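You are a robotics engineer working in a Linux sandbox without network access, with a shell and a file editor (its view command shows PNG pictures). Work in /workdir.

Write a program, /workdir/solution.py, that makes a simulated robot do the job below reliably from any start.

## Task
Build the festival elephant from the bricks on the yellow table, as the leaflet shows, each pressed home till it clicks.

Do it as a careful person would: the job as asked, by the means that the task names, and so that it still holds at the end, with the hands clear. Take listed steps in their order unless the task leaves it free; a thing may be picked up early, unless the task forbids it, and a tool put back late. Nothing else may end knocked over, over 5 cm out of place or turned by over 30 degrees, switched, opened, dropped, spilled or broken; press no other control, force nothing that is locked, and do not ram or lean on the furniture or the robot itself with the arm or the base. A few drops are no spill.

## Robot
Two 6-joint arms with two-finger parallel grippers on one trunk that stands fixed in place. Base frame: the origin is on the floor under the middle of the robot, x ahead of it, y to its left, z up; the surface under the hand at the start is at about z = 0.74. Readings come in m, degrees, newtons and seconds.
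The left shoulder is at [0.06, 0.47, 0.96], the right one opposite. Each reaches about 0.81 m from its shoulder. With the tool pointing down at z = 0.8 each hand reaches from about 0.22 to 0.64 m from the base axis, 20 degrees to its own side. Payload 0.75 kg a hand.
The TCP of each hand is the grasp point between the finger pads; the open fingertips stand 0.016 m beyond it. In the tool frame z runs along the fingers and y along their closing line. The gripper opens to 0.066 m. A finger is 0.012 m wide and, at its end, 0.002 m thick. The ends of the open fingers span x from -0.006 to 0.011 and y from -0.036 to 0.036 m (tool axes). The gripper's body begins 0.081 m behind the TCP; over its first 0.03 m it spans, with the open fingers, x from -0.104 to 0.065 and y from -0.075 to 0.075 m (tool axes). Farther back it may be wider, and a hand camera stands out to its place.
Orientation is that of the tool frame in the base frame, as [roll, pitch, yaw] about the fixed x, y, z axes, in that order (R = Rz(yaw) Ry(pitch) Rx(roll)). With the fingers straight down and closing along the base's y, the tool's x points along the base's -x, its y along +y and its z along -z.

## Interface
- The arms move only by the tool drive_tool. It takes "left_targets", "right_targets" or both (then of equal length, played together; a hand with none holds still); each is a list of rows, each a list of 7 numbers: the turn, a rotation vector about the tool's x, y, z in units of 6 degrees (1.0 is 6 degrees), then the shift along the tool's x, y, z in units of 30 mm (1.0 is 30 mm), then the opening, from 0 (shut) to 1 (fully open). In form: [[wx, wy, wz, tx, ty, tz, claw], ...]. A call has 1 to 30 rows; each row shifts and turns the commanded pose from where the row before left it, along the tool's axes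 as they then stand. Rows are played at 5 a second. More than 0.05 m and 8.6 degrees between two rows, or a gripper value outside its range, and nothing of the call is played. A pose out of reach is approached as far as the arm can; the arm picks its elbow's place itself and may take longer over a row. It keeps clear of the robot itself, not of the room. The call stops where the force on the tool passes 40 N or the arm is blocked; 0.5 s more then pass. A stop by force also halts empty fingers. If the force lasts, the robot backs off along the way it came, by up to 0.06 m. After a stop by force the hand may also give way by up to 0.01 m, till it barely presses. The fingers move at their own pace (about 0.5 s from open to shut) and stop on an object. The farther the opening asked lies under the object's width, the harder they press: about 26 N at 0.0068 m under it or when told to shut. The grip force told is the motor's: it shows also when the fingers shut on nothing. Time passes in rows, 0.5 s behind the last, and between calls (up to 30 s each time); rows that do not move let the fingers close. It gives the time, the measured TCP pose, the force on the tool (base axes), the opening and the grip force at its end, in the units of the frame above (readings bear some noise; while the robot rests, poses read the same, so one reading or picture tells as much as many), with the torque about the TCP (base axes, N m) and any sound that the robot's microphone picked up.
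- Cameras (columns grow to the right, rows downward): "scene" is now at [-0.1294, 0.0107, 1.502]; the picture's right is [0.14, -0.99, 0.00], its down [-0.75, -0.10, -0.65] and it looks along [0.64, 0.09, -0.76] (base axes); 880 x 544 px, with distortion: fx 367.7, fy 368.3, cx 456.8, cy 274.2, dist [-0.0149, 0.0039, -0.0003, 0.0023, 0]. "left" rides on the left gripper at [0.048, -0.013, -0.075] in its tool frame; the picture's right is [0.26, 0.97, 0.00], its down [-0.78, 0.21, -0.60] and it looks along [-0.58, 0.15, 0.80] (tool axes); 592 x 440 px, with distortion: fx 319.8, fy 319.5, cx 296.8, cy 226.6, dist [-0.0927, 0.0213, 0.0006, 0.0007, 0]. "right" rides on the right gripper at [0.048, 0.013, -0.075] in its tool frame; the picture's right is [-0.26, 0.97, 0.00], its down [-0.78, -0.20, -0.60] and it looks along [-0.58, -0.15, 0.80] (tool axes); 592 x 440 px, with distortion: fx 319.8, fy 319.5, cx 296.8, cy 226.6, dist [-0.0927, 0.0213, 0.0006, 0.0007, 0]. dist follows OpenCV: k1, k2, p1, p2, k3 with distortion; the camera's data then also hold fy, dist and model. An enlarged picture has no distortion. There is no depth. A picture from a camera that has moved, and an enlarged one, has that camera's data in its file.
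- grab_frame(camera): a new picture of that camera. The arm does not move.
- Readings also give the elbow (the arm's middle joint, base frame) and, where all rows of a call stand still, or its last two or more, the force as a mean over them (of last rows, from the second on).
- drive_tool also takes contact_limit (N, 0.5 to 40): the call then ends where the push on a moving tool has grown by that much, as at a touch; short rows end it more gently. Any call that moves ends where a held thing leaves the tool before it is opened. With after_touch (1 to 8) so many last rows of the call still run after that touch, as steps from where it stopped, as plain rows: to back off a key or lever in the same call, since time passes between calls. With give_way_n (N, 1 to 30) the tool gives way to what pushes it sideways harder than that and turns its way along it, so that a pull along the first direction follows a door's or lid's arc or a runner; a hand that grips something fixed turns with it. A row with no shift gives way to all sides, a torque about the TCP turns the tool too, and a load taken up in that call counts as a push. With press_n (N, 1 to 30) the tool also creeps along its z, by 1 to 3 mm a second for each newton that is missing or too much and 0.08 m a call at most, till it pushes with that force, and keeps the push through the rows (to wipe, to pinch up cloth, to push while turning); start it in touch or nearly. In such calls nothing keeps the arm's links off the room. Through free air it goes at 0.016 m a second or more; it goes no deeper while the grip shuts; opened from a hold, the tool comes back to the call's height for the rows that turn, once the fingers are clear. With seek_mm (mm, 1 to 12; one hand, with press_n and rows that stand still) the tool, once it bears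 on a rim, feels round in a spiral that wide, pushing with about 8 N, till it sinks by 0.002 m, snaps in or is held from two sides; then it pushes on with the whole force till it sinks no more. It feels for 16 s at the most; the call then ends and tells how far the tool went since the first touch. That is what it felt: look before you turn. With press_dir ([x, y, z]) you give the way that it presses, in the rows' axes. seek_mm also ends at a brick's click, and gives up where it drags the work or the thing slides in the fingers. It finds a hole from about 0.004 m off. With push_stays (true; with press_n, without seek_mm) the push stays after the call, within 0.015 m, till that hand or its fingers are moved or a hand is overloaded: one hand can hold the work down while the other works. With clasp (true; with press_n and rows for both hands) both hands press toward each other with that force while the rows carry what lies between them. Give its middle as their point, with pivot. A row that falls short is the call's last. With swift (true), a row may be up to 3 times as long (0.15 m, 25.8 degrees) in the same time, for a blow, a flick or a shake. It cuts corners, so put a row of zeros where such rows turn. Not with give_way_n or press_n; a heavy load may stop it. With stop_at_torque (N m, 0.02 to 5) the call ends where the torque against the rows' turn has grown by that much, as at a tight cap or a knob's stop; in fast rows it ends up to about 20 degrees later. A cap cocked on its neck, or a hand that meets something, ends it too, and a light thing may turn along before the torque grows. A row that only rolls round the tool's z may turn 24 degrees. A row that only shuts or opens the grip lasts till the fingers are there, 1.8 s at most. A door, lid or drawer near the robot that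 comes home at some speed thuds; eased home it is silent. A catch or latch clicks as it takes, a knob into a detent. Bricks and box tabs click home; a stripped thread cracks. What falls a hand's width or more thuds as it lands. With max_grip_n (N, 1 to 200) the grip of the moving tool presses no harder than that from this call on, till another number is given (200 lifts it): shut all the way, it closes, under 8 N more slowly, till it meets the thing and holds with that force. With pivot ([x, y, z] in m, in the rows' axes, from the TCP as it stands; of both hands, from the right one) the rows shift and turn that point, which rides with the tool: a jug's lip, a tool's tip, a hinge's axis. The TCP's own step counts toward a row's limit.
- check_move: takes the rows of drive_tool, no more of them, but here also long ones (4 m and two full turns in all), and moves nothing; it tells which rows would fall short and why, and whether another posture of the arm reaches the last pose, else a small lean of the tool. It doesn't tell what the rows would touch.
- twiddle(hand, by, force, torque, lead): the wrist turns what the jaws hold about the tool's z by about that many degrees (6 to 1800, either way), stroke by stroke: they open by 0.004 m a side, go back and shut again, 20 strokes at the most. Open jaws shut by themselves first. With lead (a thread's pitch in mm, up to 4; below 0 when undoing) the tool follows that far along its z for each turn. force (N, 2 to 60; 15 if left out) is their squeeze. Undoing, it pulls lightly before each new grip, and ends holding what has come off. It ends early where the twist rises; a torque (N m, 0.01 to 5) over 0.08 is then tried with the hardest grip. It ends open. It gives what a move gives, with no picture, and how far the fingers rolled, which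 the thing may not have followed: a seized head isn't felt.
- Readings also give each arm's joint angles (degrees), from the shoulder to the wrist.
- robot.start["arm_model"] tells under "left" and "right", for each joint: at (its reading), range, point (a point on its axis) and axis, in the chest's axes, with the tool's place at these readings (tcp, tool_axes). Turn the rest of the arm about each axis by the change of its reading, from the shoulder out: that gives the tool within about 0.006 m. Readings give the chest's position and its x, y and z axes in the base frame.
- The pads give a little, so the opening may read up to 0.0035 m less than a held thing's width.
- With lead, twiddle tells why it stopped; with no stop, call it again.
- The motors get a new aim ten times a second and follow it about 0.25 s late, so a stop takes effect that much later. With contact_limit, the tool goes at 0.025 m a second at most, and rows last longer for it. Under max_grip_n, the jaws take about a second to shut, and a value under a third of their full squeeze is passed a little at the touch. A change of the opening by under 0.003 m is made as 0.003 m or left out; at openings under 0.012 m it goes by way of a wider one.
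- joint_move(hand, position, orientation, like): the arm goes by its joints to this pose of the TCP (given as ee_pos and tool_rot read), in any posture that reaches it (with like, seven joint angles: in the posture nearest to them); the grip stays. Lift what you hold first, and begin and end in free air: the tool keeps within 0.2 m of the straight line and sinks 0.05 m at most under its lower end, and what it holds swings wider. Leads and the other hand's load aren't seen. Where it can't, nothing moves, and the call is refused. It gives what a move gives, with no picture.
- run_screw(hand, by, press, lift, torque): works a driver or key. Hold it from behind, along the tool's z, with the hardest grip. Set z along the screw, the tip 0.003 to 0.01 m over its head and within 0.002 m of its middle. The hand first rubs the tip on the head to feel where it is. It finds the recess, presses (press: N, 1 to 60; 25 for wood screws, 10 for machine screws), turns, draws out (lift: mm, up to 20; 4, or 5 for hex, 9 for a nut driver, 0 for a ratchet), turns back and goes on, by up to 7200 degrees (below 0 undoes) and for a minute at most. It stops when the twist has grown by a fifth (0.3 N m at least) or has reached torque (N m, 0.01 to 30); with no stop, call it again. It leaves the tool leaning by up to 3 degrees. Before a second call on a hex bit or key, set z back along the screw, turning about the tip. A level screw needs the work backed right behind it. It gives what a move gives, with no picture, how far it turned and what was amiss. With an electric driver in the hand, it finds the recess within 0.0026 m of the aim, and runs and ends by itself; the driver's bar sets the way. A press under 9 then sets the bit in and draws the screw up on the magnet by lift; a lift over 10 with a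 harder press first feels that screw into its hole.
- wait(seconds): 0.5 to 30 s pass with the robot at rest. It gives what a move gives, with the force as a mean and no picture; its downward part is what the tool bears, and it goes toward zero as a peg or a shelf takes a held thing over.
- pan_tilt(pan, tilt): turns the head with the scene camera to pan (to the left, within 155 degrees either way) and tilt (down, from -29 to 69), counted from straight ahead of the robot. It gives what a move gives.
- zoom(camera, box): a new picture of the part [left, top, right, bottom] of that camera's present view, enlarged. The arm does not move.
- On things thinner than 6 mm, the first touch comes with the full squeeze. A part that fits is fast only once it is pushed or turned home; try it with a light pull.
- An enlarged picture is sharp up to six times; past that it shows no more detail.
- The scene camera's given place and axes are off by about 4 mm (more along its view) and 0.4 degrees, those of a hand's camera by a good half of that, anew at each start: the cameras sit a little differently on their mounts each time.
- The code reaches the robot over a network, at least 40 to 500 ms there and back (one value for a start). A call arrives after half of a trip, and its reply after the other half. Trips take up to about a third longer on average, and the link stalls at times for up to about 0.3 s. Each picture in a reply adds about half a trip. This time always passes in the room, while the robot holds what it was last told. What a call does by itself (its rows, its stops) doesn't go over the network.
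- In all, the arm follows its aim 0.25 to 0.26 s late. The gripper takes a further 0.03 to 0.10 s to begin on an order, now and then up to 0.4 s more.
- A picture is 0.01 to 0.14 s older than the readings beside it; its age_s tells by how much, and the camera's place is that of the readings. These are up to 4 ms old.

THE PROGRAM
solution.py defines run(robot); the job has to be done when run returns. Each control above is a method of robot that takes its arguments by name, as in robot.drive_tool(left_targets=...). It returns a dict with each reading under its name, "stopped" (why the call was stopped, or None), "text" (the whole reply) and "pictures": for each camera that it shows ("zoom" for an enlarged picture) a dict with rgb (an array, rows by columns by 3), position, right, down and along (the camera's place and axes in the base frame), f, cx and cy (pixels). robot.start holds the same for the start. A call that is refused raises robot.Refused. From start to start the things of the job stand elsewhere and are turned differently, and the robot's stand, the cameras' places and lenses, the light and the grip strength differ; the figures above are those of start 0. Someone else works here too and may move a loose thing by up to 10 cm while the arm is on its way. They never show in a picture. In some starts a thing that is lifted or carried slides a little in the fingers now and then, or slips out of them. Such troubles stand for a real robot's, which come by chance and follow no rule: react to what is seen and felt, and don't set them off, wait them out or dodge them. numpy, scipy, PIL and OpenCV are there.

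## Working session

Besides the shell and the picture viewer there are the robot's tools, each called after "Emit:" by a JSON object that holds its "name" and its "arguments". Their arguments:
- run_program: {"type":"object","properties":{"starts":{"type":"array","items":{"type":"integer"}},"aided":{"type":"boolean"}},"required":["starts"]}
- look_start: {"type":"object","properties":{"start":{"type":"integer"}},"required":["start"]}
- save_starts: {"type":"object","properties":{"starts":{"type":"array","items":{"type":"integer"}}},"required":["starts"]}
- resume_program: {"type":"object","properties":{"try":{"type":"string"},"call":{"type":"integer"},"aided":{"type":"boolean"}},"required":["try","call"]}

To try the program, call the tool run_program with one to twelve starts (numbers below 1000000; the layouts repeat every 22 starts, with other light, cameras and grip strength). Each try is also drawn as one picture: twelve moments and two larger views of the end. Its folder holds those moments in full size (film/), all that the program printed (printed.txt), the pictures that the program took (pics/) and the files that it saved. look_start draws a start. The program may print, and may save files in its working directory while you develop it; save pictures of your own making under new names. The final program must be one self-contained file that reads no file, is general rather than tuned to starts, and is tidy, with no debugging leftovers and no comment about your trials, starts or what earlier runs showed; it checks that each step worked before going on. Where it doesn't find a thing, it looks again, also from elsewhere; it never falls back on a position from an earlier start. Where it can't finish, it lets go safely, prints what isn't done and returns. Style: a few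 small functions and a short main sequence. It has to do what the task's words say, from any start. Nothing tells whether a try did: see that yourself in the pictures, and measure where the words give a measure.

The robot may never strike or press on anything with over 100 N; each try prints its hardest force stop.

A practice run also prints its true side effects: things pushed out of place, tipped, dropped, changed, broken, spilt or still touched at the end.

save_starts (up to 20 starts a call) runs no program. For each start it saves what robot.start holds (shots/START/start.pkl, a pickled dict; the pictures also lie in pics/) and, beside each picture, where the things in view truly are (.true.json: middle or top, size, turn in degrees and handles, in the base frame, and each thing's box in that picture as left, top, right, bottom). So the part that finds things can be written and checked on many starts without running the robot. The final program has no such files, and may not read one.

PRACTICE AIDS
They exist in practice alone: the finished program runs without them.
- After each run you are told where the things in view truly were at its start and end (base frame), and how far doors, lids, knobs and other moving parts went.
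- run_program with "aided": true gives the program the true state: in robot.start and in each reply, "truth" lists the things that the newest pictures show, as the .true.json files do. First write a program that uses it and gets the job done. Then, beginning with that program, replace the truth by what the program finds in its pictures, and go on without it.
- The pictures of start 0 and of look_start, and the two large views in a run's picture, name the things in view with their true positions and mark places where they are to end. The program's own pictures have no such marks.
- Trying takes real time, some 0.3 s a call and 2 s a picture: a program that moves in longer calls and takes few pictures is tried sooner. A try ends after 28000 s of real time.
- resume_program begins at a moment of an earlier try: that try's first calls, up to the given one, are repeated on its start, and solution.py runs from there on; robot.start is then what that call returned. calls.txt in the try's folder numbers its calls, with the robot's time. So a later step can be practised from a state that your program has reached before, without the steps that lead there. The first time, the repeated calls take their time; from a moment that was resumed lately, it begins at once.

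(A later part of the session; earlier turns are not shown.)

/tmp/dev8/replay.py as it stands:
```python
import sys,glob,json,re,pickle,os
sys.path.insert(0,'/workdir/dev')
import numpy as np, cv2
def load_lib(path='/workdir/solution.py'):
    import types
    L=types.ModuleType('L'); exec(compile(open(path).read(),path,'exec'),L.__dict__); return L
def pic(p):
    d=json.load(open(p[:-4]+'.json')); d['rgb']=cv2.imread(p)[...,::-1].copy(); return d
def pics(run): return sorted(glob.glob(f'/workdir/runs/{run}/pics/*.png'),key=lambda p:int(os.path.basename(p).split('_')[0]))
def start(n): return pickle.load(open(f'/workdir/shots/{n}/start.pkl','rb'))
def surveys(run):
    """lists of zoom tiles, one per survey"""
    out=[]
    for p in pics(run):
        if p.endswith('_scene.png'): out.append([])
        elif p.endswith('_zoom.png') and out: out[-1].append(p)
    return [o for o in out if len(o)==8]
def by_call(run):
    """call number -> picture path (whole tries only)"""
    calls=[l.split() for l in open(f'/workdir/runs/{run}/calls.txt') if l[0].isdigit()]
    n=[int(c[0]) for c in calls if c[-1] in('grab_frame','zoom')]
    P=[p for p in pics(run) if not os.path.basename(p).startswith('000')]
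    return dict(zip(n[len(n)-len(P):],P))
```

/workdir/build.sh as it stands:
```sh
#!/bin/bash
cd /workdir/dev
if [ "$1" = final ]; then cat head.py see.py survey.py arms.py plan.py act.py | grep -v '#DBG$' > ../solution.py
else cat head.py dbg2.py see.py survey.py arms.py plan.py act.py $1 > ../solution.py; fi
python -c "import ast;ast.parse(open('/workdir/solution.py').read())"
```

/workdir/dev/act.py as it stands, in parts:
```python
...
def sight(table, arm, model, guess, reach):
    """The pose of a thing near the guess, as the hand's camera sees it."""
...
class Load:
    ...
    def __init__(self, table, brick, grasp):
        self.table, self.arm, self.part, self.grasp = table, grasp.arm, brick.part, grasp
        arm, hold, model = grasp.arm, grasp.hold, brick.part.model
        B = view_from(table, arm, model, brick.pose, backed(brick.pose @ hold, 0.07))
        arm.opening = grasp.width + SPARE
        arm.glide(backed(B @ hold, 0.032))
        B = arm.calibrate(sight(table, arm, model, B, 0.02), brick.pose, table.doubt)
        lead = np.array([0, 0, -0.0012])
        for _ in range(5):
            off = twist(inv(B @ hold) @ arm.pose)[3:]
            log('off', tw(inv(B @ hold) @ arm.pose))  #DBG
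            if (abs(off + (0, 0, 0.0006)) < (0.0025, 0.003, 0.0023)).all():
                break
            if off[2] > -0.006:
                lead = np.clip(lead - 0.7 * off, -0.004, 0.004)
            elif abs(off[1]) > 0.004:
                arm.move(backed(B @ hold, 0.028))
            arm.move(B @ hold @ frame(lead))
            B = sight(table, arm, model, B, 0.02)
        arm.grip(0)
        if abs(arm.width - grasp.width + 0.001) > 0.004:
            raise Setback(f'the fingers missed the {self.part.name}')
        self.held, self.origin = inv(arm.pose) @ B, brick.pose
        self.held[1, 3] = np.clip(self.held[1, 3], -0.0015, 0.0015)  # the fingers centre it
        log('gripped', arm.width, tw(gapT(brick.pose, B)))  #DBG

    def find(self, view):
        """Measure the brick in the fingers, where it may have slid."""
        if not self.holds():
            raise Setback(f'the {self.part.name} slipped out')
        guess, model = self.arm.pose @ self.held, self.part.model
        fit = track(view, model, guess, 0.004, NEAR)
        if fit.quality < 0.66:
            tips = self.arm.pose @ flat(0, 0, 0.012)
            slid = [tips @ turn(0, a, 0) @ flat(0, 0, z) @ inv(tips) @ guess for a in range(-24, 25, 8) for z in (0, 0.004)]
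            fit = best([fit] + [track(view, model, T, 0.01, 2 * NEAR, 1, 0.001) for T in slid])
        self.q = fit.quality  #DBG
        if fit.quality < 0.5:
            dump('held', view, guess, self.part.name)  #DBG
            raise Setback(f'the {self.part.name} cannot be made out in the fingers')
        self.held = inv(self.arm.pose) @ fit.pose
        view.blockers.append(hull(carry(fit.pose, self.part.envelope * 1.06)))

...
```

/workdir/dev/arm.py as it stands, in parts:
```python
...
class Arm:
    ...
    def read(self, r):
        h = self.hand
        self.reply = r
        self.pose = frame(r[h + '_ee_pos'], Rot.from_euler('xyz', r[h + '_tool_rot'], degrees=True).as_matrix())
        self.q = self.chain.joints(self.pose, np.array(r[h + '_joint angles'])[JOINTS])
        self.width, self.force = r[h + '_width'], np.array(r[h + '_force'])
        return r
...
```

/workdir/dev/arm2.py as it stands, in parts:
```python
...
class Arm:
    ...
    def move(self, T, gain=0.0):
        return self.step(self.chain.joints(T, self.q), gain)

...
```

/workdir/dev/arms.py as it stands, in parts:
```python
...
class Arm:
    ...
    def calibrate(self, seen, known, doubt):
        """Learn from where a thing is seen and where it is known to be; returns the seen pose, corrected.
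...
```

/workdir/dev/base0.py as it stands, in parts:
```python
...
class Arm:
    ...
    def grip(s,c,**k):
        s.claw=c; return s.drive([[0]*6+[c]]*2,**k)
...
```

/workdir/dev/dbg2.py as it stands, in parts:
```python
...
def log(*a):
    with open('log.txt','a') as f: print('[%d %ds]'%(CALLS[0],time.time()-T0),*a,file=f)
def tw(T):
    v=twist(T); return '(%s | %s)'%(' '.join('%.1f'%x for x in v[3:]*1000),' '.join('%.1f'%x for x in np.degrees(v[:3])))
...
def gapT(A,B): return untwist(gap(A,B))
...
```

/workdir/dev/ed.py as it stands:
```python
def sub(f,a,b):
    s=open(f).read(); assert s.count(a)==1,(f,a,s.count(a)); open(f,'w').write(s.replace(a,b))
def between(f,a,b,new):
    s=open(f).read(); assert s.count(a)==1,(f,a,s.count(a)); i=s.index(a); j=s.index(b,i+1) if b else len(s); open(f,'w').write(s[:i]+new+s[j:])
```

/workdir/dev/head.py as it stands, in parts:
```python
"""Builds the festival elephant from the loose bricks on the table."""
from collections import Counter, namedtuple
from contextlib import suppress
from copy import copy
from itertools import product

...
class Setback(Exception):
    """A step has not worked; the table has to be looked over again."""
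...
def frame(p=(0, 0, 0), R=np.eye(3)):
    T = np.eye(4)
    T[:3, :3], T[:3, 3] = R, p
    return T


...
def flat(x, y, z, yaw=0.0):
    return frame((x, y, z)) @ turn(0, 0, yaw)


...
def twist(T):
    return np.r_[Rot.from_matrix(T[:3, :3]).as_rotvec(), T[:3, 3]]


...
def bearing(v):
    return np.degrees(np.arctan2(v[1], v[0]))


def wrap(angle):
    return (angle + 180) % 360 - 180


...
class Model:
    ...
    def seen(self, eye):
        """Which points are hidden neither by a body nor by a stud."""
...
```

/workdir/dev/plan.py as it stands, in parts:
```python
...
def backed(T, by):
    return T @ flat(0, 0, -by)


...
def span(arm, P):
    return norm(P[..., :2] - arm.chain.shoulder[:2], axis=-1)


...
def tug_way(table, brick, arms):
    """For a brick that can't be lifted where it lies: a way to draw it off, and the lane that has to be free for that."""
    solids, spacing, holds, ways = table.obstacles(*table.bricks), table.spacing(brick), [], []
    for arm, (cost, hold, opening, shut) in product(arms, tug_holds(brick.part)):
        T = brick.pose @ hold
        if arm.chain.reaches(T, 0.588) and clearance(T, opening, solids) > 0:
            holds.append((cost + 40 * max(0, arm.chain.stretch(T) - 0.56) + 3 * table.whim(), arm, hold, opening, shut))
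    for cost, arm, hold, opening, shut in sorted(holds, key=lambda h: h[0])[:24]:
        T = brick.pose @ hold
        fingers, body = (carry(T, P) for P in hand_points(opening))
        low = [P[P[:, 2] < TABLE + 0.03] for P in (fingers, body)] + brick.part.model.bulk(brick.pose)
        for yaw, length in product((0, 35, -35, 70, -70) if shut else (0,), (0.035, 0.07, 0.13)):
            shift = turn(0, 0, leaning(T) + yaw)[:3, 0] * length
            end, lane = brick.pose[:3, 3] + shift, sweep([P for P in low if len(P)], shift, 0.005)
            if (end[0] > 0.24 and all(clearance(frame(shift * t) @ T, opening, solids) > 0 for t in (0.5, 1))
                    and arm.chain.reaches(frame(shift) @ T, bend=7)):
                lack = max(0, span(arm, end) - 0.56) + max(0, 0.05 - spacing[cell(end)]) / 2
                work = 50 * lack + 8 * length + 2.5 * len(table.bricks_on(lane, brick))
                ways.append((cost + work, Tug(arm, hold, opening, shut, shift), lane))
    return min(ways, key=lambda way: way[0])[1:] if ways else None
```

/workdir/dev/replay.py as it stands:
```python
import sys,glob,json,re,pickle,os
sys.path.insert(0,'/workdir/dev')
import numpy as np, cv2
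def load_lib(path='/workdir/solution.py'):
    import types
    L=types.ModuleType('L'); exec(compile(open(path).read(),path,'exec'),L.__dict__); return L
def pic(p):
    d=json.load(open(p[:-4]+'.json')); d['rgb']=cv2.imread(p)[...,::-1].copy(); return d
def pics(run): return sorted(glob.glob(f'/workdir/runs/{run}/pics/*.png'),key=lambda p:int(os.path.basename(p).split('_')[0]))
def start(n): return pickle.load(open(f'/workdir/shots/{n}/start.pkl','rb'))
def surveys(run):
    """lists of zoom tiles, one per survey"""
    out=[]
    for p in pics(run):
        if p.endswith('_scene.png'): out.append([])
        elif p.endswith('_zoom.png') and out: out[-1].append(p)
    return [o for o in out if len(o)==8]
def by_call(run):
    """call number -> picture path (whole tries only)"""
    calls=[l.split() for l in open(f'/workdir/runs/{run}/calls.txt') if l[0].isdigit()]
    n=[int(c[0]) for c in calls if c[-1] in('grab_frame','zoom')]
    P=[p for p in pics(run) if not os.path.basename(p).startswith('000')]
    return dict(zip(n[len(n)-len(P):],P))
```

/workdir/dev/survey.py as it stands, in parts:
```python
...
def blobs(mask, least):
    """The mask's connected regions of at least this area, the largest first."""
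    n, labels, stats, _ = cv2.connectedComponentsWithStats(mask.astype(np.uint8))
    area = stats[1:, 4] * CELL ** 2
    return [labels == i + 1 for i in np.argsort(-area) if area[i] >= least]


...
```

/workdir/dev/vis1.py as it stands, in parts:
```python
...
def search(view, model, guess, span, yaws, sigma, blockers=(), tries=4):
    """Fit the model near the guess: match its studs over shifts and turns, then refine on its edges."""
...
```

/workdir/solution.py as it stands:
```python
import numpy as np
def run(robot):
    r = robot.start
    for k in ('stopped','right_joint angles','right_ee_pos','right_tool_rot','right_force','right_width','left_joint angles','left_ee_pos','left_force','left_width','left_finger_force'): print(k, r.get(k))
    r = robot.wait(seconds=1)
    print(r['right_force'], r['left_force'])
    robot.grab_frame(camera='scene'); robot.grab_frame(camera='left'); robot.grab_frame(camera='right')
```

```bash
cd /workdir && cat > dev/t81.py <<'E'
import glob,re,collections,sys
D=collections.defaultdict(list)
for f in sorted(g for r in sys.argv[1:] for g in glob.glob('/workdir/runs/%s*/log.txt'%r)):
    L=open(f).read().split('\n'); step=None; H=None; off=None
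    for i,l in enumerate(L):
        m=re.search(r'\] PUT (\d+)',l)
        if m: step=int(m.group(1))
        m=re.search(r' H \((.*?)\|',l)
        if m: H=[float(x) for x in m.group(1).split()]
        if 'HEARD click' in l and 'press' in L[i+1] and H:
            z=float(L[i+1].split()[-1])-1.5 if not L[i+1].endswith(']') else 0
            if z>20: continue
            bad='POP' if 'pop' in L[i+2] else 'STOP' if '!!' in L[i+2] else ''
            D[step].append((H[2]-min(z-0.4,0),bad))
for s in (0,1,3,4,7): print(s,' '.join('%.1f%s'%x for x in sorted(D[s])))
E
python dev/t81.py 051 053 057; cat dev/sim.py | tail -30
```

```text
0 -4.3 -1.2 -1.1 -0.8 -0.5 -0.2 -0.2 -0.1 0.0 0.2 0.5 0.6 0.6 0.6 0.7 0.8 0.8 0.9 1.0 1.0 1.4 1.4 1.5 1.5 1.6 1.7 1.8 1.9 2.0 2.0 2.4 2.5
1 -3.1 -0.7 -0.7 -0.6 -0.6 -0.3 0.2 0.3 0.9 0.9 1.1 1.1 1.2 1.2 1.3 1.3 1.4 1.4 1.4 1.5 1.5 1.5 1.7 1.8 1.9 2.1 2.1 2.2 2.3 2.4 2.7 3.7
3 -1.6 -1.6 -1.2 -0.3 -0.3 -0.2 -0.2 -0.0 0.1 0.1 0.2 0.4 0.4 0.5 0.6 0.7 1.1 1.2 1.7 1.7 1.7 1.8 1.8 1.8 1.9 2.0 2.1STOP 2.2 2.5 2.8 3.0 3.3
4 -1.1 -0.9 -0.7POP -0.3 0.1 0.2 0.2POP 0.3 0.6 0.7 0.8 0.8 0.8 1.1 1.2 1.2 1.2 1.4 1.5 1.6 1.8 1.8 1.9 2.0 2.0 2.1 2.1 2.1 2.2 2.4 3.1
7 -5.1 -1.5 -1.1 -0.6 -0.4 -0.3 0.2 0.5 0.6 0.9 1.0 1.1 1.2 1.2 1.2 1.3 1.3 1.4 1.4POP 1.6 1.6 2.0 2.0 2.0 2.1 2.1 2.4 2.4POP 2.7 2.8
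def simulate(spec):
    W=World(spec); acts=[]
    R=type('R',(),{'start':start(W.n)})(); arms=[L.Arm(R,h) for h in ('left','right')]
    def drop(b): W.bricks=[x for x in W.bricks if x is not b]
    class Load:
        def __init__(s,table,b,g): s.b=b; s.g=g
        def lay(s,place): drop(s.b); W.bricks.append(L.Brick(s.b.part,place@L.flat(*W.rng.normal(0,.002,2),0,W.rng.normal(0,1)))); acts.append('r'+s.g.arm.hand[0]+'%d'%round(np.degrees(np.arccos(min(1,-s.g.hold[2,2])))))
    def draw(table,model,pose,tug):
        new=L.frame(tug.shift*0.88)@pose@L.turn(0,0,W.rng.normal(0,5))
        if model.main is L.PLATE: W.plate=new; acts.append('PLATE%d'%(100*L.norm(tug.shift)))
        else:
            b=[b for b in W.bricks if b.pose is pose][0]; drop(b); W.bricks.append(L.Brick(b.part,new)); acts.append(('TUG' if tug.shut else 'HOOK')+'%d'%round(L.tilt_of(tug.hold)))
    def put_on(table,step,b,g,seat): drop(b); acts.append('P%d'%W.built)
    L.check_plate=lambda *a:None
    L.Load,L.draw,L.put_on,L.log=Load,draw,put_on,lambda *a:0
    fails=0;t0=time.time()
    if len(W.bricks)<11: return print(spec,'only',len(W.bricks))
    while W.built<11 and fails<3 and len(acts)<60:
        t=Fake(W); t.doubt=fails
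        try:
            if L.advance(t,arms): W.built+=1; fails=0
        except L.Setback as e: fails+=1; why=str(e); acts.append('!')
    print(spec,'OK' if W.built==11 else 'FAIL',len(acts),'%ds'%(time.time()-t0),' '.join(acts) if W.built<11 or len(acts)>27 or '-v' in sys.argv else ' '.join(a for a in acts if a[0] not in 'r' and not a[1:].isdigit()))
    if W.built<11:
        print('    ',why if fails else 'loop','plate',W.plate[:2,3],[(b.pose[:2,3],round(L.bearing(b.pose[:,0])),round(min(L.span(a,b.pose[:3,3]) for a in arms),3)) for b in W.bricks if b.part is L.LEAFLET[W.built].part],'leaf x',W.leaf[0,3])
        pickle.dump((W.plate,[(b.part.name,b.pose) for b in W.bricks],W.built),open(f'/tmp/fail_{spec}.pkl','wb'))
    sys.stdout.flush()
if __name__=='__main__':
    for spec in sys.argv[1:]:
        if spec[0]!='-': simulate(spec)
```

```bash
cd /workdir && sed -i 's/and arm.chain.reaches(frame(shift) @ T, bend=7)):/and arm.chain.reaches(frame(shift) @ T)):/' dev/plan.py && ./build.sh && cd dev && head -5 sim.py | cut -c1-200; (timeout 560 python sim.py $(for n in $(seq 0 9); do echo $n $n:1 $n:2 $n:3 $n:4; done) > /tmp/sa.txt 2>&1 &  timeout 560 python sim.py $(for n in $(seq 10 19); do echo $n $n:1 $n:2 $n:3 $n:4; done) > /tmp/sb.txt 2>&1; wait); cat /tmp/sa.txt /tmp/sb.txt | grep -c OK;  cat /tmp/sa.txt /tmp/sb.txt | grep -A1 'FAIL\|!' | cut -c1-220
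```

```text
"""Planner-only simulation on true layouts (N) or reshuffled ones (N:seed)."""
from replay import *
from util import KIND
import time
L=load_lib(); np.set_printoptions(precision=3,suppress=True,linewidth=200)
98
18:2 FAIL 15 3s rl0 rl0 PLATE24 P0 P1 TUG-40 P2 P3 P4 P5 P6 rl0 ! ! !
     no way is found to take the pink 2x4 plate [0.472 0.27 ] [(array([0.609, 0.02 ]), -114, np.float64(0.71))] leaf x 0.845
--
18:4 FAIL 11 3s rl0 rl0 PLATE16 rl37 P0 rr10 P1 rl0 ! ! !
     no way is found to take the grey 2x6 plate [0.419 0.182] [(array([ 0.691, -0.14 ]), 131, np.float64(0.712))] leaf x 0.845
```

```bash
cd /workdir && sed -i 's/and arm.chain.reaches(frame(shift) @ T)):/and arm.chain.reaches(frame(shift) @ T, bend=7 if table.doubt else 15)):/' dev/plan.py && ./build.sh && cd dev && python sim.py 18:2 18:4 18 14 -v | cut -c1-250; sed -n 5,40p sim.py | cut -c1-220
```

```text
18:2 OK 23 5s rl0 rl0 PLATE24 P0 P1 TUG-40 P2 P3 P4 P5 P6 rl0 ! HOOK-50 HOOK-40 rl10 P7 rr0 P8 P9 TUG-40 rl10 P10
18:4 OK 25 5s rl0 rl0 PLATE16 rl37 P0 rr10 P1 rl0 ! HOOK-50 HOOK-40 rr0 P2 P3 P4 rr0 P5 P6 rr0 P7 rl37 P8 rr0 P9 P10
18 OK 23 4s rl0 rl0 PLATE17 rl37 P0 TUG-50 TUG-40 rl10 P1 P2 P3 P4 rr0 P5 rr0 P6 TUG-40 rr10 P7 rl37 P8 P9 P10
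14 OK 21 5s rr0 rr0 PLATE8 P0 rr37 P1 P2 rl0 P3 rl30 P4 TUG-40 P5 P6 P7 TUG-40 TUG-25 P8 rl0 P9 P10
L=load_lib(); np.set_printoptions(precision=3,suppress=True,linewidth=200)
PARTS={s.part.name:s.part for s in L.LEAFLET}
EYE=np.array([-0.13,0,1.5])
def layout(n):
    th={}
    for f in glob.glob(f'/workdir/shots/{n}/pics/*.true.json'):
        for t in json.load(open(f))['things']: th[(t['name'],tuple(t['centre']))]=t
    bricks=[];leaf=None
    for t in th.values():
        T=L.flat(*t['centre'][:2],L.TABLE,t['yaw'])
        if 'plate' in t['name']: plate=T
        elif 'leaflet' in t['name']: leaf=t
        elif t['name'] in KIND:
            p=PARTS[KIND[t['name']]]
            bricks.append(L.Brick(p,T))
    return plate,bricks,pickle.load(open('/workdir/dev/leaf.pkl','rb'))[n]
class Eye: eye=EYE
class Fake(L.Survey):
    def __init__(s,W):
        s.view=Eye; s.built=W.built; s.stage=L.STAGES[W.built]; s.doubt=0; s.plate=W.plate; s.bricks=list(W.bricks); s.unknown=[]; s.head=None
        s.shown=W.shown; s.large=W.large
        s.bare=s.shown&~s.large&~L.footprint([P for b in s.bricks for P in b.part.model.bulk(b.pose)]+s.stage.bulk(s.plate),EYE)
class World:
    def __init__(W,spec):
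        n,*seed=map(int,spec.split(':')); W.plate,W.bricks,leaf=layout(n); W.built=0; W.rng=np.random.default_rng(seed or [0]); W.n=n
        W.shown=~L.hidden(EYE,L.GRID,[L.PLATFORM])&(L.GRID[...,0]<0.86)
        W.large=(abs(L.GRID[...,1])>0.66)|~W.shown
        c=np.array(leaf['centre']) if n<10 else np.r_[max(b.pose[0,3] for b in W.bricks)+0.1,np.mean([b.pose[1,3] for b in W.bricks])]; F=L.flat(*c[:2],L.TABLE,leaf['yaw']+90 if abs(L.wrap(leaf['yaw']+90))<90 else leaf['
        foot=L.carry(F,L.box((-0.035,0.1),(-0.19,0.19),(0,0.26))); W.large|=L.footprint([foot],EYE)
        if seed:
            spots=[b.pose for b in W.bricks]; out=[]
            for s in sorted(L.LEAFLET,key=lambda s:W.rng.random()):
                for _ in range(3000):
                    p=spots[W.rng.integers(len(spots))][:3,3]+np.r_[W.rng.normal(0,0.03,2),0]; T=L.flat(*p,W.rng.uniform(0,360))
                    if min(np.hypot(p[0]-.06,abs(p[1])-.47),9)>0.715 or p[0]<0.215: continue
                    m=L.grown(L.footprint(s.part.model.bulk(T)),0.016)
```

```bash
cd /workdir && ./build.sh final && (python -m pyflakes solution.py 2>&1 | head); wc solution.py; awk 'length>128{print FILENAME": "FNR": "length}' solution.py | wc -l; awk 'length>130{print FNR": "$0}' solution.py; grep -n "DBG\|log(\|dump\|DEBUG\|EXTRA\|open(" solution.py; python - <<'E'
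import ast,re,collections
s=open('/workdir/solution.py').read(); t=ast.parse(s)
names=[n.name for n in ast.walk(t) if isinstance(n,(ast.FunctionDef,ast.ClassDef))]
names+=[x.id for n in t.body if isinstance(n,ast.Assign) for tg in n.targets for x in ast.walk(tg) if isinstance(x,ast.Name)]
names+=[a.asname or a.name for n in t.body if isinstance(n,(ast.Import,ast.ImportFrom)) for a in n.names]
names+=list({n.attr for n in ast.walk(t) if isinstance(n,ast.Attribute) and isinstance(n.ctx,ast.Store)})
print([n for n in set(names) if len(re.findall(r'\b'+n+r'\b',s))<2])
for f in ast.walk(t):
    if isinstance(f,ast.FunctionDef):
        st={n.id for n in ast.walk(f) if isinstance(n,ast.Name) and isinstance(n.ctx,ast.Store)}|{a.arg for a in f.args.args}
        ld={n.id for n in ast.walk(f) if isinstance(n,ast.Name) and isinstance(n.ctx,ast.Load)}
        if st-ld-{'_','self'}: print(f.name,st-ld-{'_','self'})
print(sorted(((f.end_lineno-f.lineno+1,f.name) for f in ast.walk(t) if isinstance(f,ast.FunctionDef)),reverse=True)[:8])
E
grep -n "#" solution.py | cut -c1-170
```

```text
python3.13: No module named pyflakes
 1541  9980 75864 solution.py
4
1053:     return (abs(span(arm, points) - 0.405) < 0.045 + slack) & (span(other, points) > 0.74 - slack) & (points[..., 0] > 0.34 - slack)
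1078:             ways.append((np.hypot(x, y) / 0.02 - tilt / 30 + abs(wrap(bearing(-T[:, 0]) - bearing(T[:3, 3] - arm.chain.shoulder))) / 90, hold))
1091:                 yield skew / 30 + max(-tilt / 50, tilt / 8) + abs(x) / 0.1, flat(x, 0, 0.012, yaw) @ tool, 0.048 + 0.0006 * skew, True
243:        self.log = cv2.GaussianBlur(np.log(self.rgb.astype(np.float32) + 25), (0, 0), 0.8)
523:    tint, hue = tints(log), chroma(np.log(np.maximum(np.exp(log) - 23, 1)))
['run']
blobs {'n'}
[(23, '__init__'), (22, 'relay_way'), (20, 'tug_way'), (20, 'stud_matches'), (20, 'search'), (20, '__init__'), (19, 'refine'), (19, '__init__')]
22:# ---------------------------------------------------------------- poses
91:# ---------------------------------------------------------------- bricks and leaflet
190:Step = namedtuple('Step', 'part slot away')  # away: the free side along the plate, where a neighbour abuts
205:# ---------------------------------------------------------------- fitting models to pictures
210:# How far a fit may stray from its guess: three turns (radians) and three shifts (m).
215:FIRM = np.array([0.002, 0.002, 1, 0.1, 0.1, 0.0005])  # a tumbled brick may show just one plain face
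431:# ---------------------------------------------------------------- surveying the table
437:SURE = 0.55  # a fit of the plate has to be better than this
706:# ---------------------------------------------------------------- arms
711:# Degrees by which each joint comes to rest above its command, after turning down and after turning up.
713:NOISE = np.array([0.012, 0.012, 0.015, 0.003, 0.003, 0.002])  # of a sighting against the survey
714:STIFFNESS = np.array([1.05, 4.6, 4.0, 0.7, 1.7, 0.7])  # N m per degree
813:        self.click = np.inf  # the tool's height at the last click, unless something has popped off since
942:# ---------------------------------------------------------------- planning
944:Grasp = namedtuple('Grasp', 'cost arm hold width roll')  # hold: the tool's pose in the brick's frame
945:Tug = namedtuple('Tug', 'arm hold opening shut shift')  # shut: whether the fingers close on the thing
947:SHIFTS = list(product((0, PITCH, -PITCH), (0, 0.006)))  # of a grasp: along the brick, and up to clear the plate
948:SPARE = 0.016  # by which the fingers stand wider than a brick as they come down
1017:    if part.form == 'tumbled':  # the wrist rolls best to the side
1121:# ---------------------------------------------------------------- handling
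1123:HOVER = 0.0068  # of a brick's underside over its seat, just clear of the studs
1124:SEATED = 0.0037  # below this height the studs have entered it
1125:HOME = 0.0025  # a click that is heard above this height comes from another brick
1172:        self.held[1, 3] = np.clip(self.held[1, 3], -0.0015, 0.0015)  # the fingers centre it
1226:        self.arm.click, self.down = np.inf, TABLE  # down: the tool's height with the brick home
1263:            if self.entered():  # the plate may hang on it
1380:# ---------------------------------------------------------------- the job
1399:        if not table.doubt:  # else the neighbours are nudged aside
```

```bash
cd /workdir/dev && cat > /tmp/e91.py <<'E'
from ed import *
sub('head.py','"""Builds the festival elephant from the loose bricks on the table."""','''"""Builds the festival elephant from the loose bricks on the table.

Each round surveys the table from the head and does one thing: it draws the plate within reach, brings a brick
nearer, or puts on the next brick of the leaflet. A brick is lined up by the hand's camera and pressed till it clicks.
"""''')
sub('survey.py',"    n, labels, stats, _ =","    _, labels, stats, _ =")
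sub('plan.py',"""    return (abs(span(arm, points) - 0.405) < 0.045 + slack) & (span(other, points) > 0.74 - slack) & (points[..., 0] > 0.34 - slack)
""","""    return ((abs(span(arm, points) - 0.405) < 0.045 + slack) & (span(other, points) > 0.74 - slack)
            & (points[..., 0] > 0.34 - slack))
""")
sub('plan.py',"""            ways.append((np.hypot(x, y) / 0.02 - tilt / 30 + abs(wrap(bearing(-T[:, 0]) - bearing(T[:3, 3] - arm.chain.shoulder))) / 90, hold))
""","""            askew = abs(wrap(bearing(-T[:, 0]) - bearing(T[:3, 3] - arm.chain.shoulder)))
            ways.append((np.hypot(x, y) / 0.02 - tilt / 30 + askew / 90, hold))
""")
sub('plan.py',"""                yield skew / 30 + max(-tilt / 50, tilt / 8) + abs(x) / 0.1, flat(x, 0, 0.012, yaw) @ tool, 0.048 + 0.0006 * skew, True
""","""                cost = skew / 30 + max(-tilt / 50, tilt / 8) + abs(x) / 0.1
                yield cost, flat(x, 0, 0.012, yaw) @ tool, 0.048 + 0.0006 * skew, True
""")
between('act.py',"""        B = arm.calibrate(sight(table, arm, model, B, 0.02), brick.pose, table.doubt)
""","    def find(self, view):",'''        B = self.straddle(arm.calibrate(sight(table, arm, model, B, 0.02), brick.pose, table.doubt))
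        arm.grip(0)
        if abs(arm.width - grasp.width + 0.001) > 0.004:
            raise Setback(f'the fingers missed the {self.part.name}')
        self.held, self.origin = inv(arm.pose) @ B, brick.pose
        self.held[1, 3] = np.clip(self.held[1, 3], -0.0015, 0.0015)  # the fingers centre it
        log('gripped', arm.width, tw(gapT(brick.pose, B)))  #DBG

    def straddle(self, B):
        """Bring the open fingers down round the brick at B; returns its pose as last seen."""
        arm, hold, lead = self.arm, self.grasp.hold, np.array([0, 0, -0.0012])
        for _ in range(5):
            off = twist(inv(B @ hold) @ arm.pose)[3:]
            log('off', tw(inv(B @ hold) @ arm.pose))  #DBG
            if (abs(off + (0, 0, 0.0006)) < (0.0025, 0.003, 0.0023)).all():
                break
            if off[2] > -0.006:
                lead = np.clip(lead - 0.7 * off, -0.004, 0.004)
            elif abs(off[1]) > 0.004:
                arm.move(backed(B @ hold, 0.028))
            arm.move(B @ hold @ frame(lead))
            B = sight(self.table, arm, self.part.model, B, 0.02)
        return B

''')
E
PYTHONPATH=. python /tmp/e91.py && cd .. && ./build.sh && (cd dev; python sim.py $(seq 0 19) | grep -c OK) && ./build.sh final && awk 'length>126{print FNR": "length}' solution.py | tr '\n' ' '; sed -n '/^class Load/,/def find/p' solution.py; md5sum solution.py
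```

```text
20
625: 128 787: 127 1465: 129 class Load:
    """A brick that is picked up, and how it sits in the fingers."""

    def __init__(self, table, brick, grasp):
        self.table, self.arm, self.part, self.grasp = table, grasp.arm, brick.part, grasp
        arm, hold, model = grasp.arm, grasp.hold, brick.part.model
        B = view_from(table, arm, model, brick.pose, backed(brick.pose @ hold, 0.07))
        arm.opening = grasp.width + SPARE
        arm.glide(backed(B @ hold, 0.032))
        B = self.straddle(arm.calibrate(sight(table, arm, model, B, 0.02), brick.pose, table.doubt))
        arm.grip(0)
        if abs(arm.width - grasp.width + 0.001) > 0.004:
            raise Setback(f'the fingers missed the {self.part.name}')
        self.held, self.origin = inv(arm.pose) @ B, brick.pose
        self.held[1, 3] = np.clip(self.held[1, 3], -0.0015, 0.0015)  # the fingers centre it

    def straddle(self, B):
        """Bring the open fingers down round the brick at B; returns its pose as last seen."""
        arm, hold, lead = self.arm, self.grasp.hold, np.array([0, 0, -0.0012])
        for _ in range(5):
            off = twist(inv(B @ hold) @ arm.pose)[3:]
            if (abs(off + (0, 0, 0.0006)) < (0.0025, 0.003, 0.0023)).all():
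                break
            if off[2] > -0.006:
                lead = np.clip(lead - 0.7 * off, -0.004, 0.004)
            elif abs(off[1]) > 0.004:
                arm.move(backed(B @ hold, 0.028))
            arm.move(B @ hold @ frame(lead))
            B = sight(self.table, arm, self.part.model, B, 0.02)
        return B

    def find(self, view):
e426244a87a46cc48a8afcbaa9514014  solution.py
```

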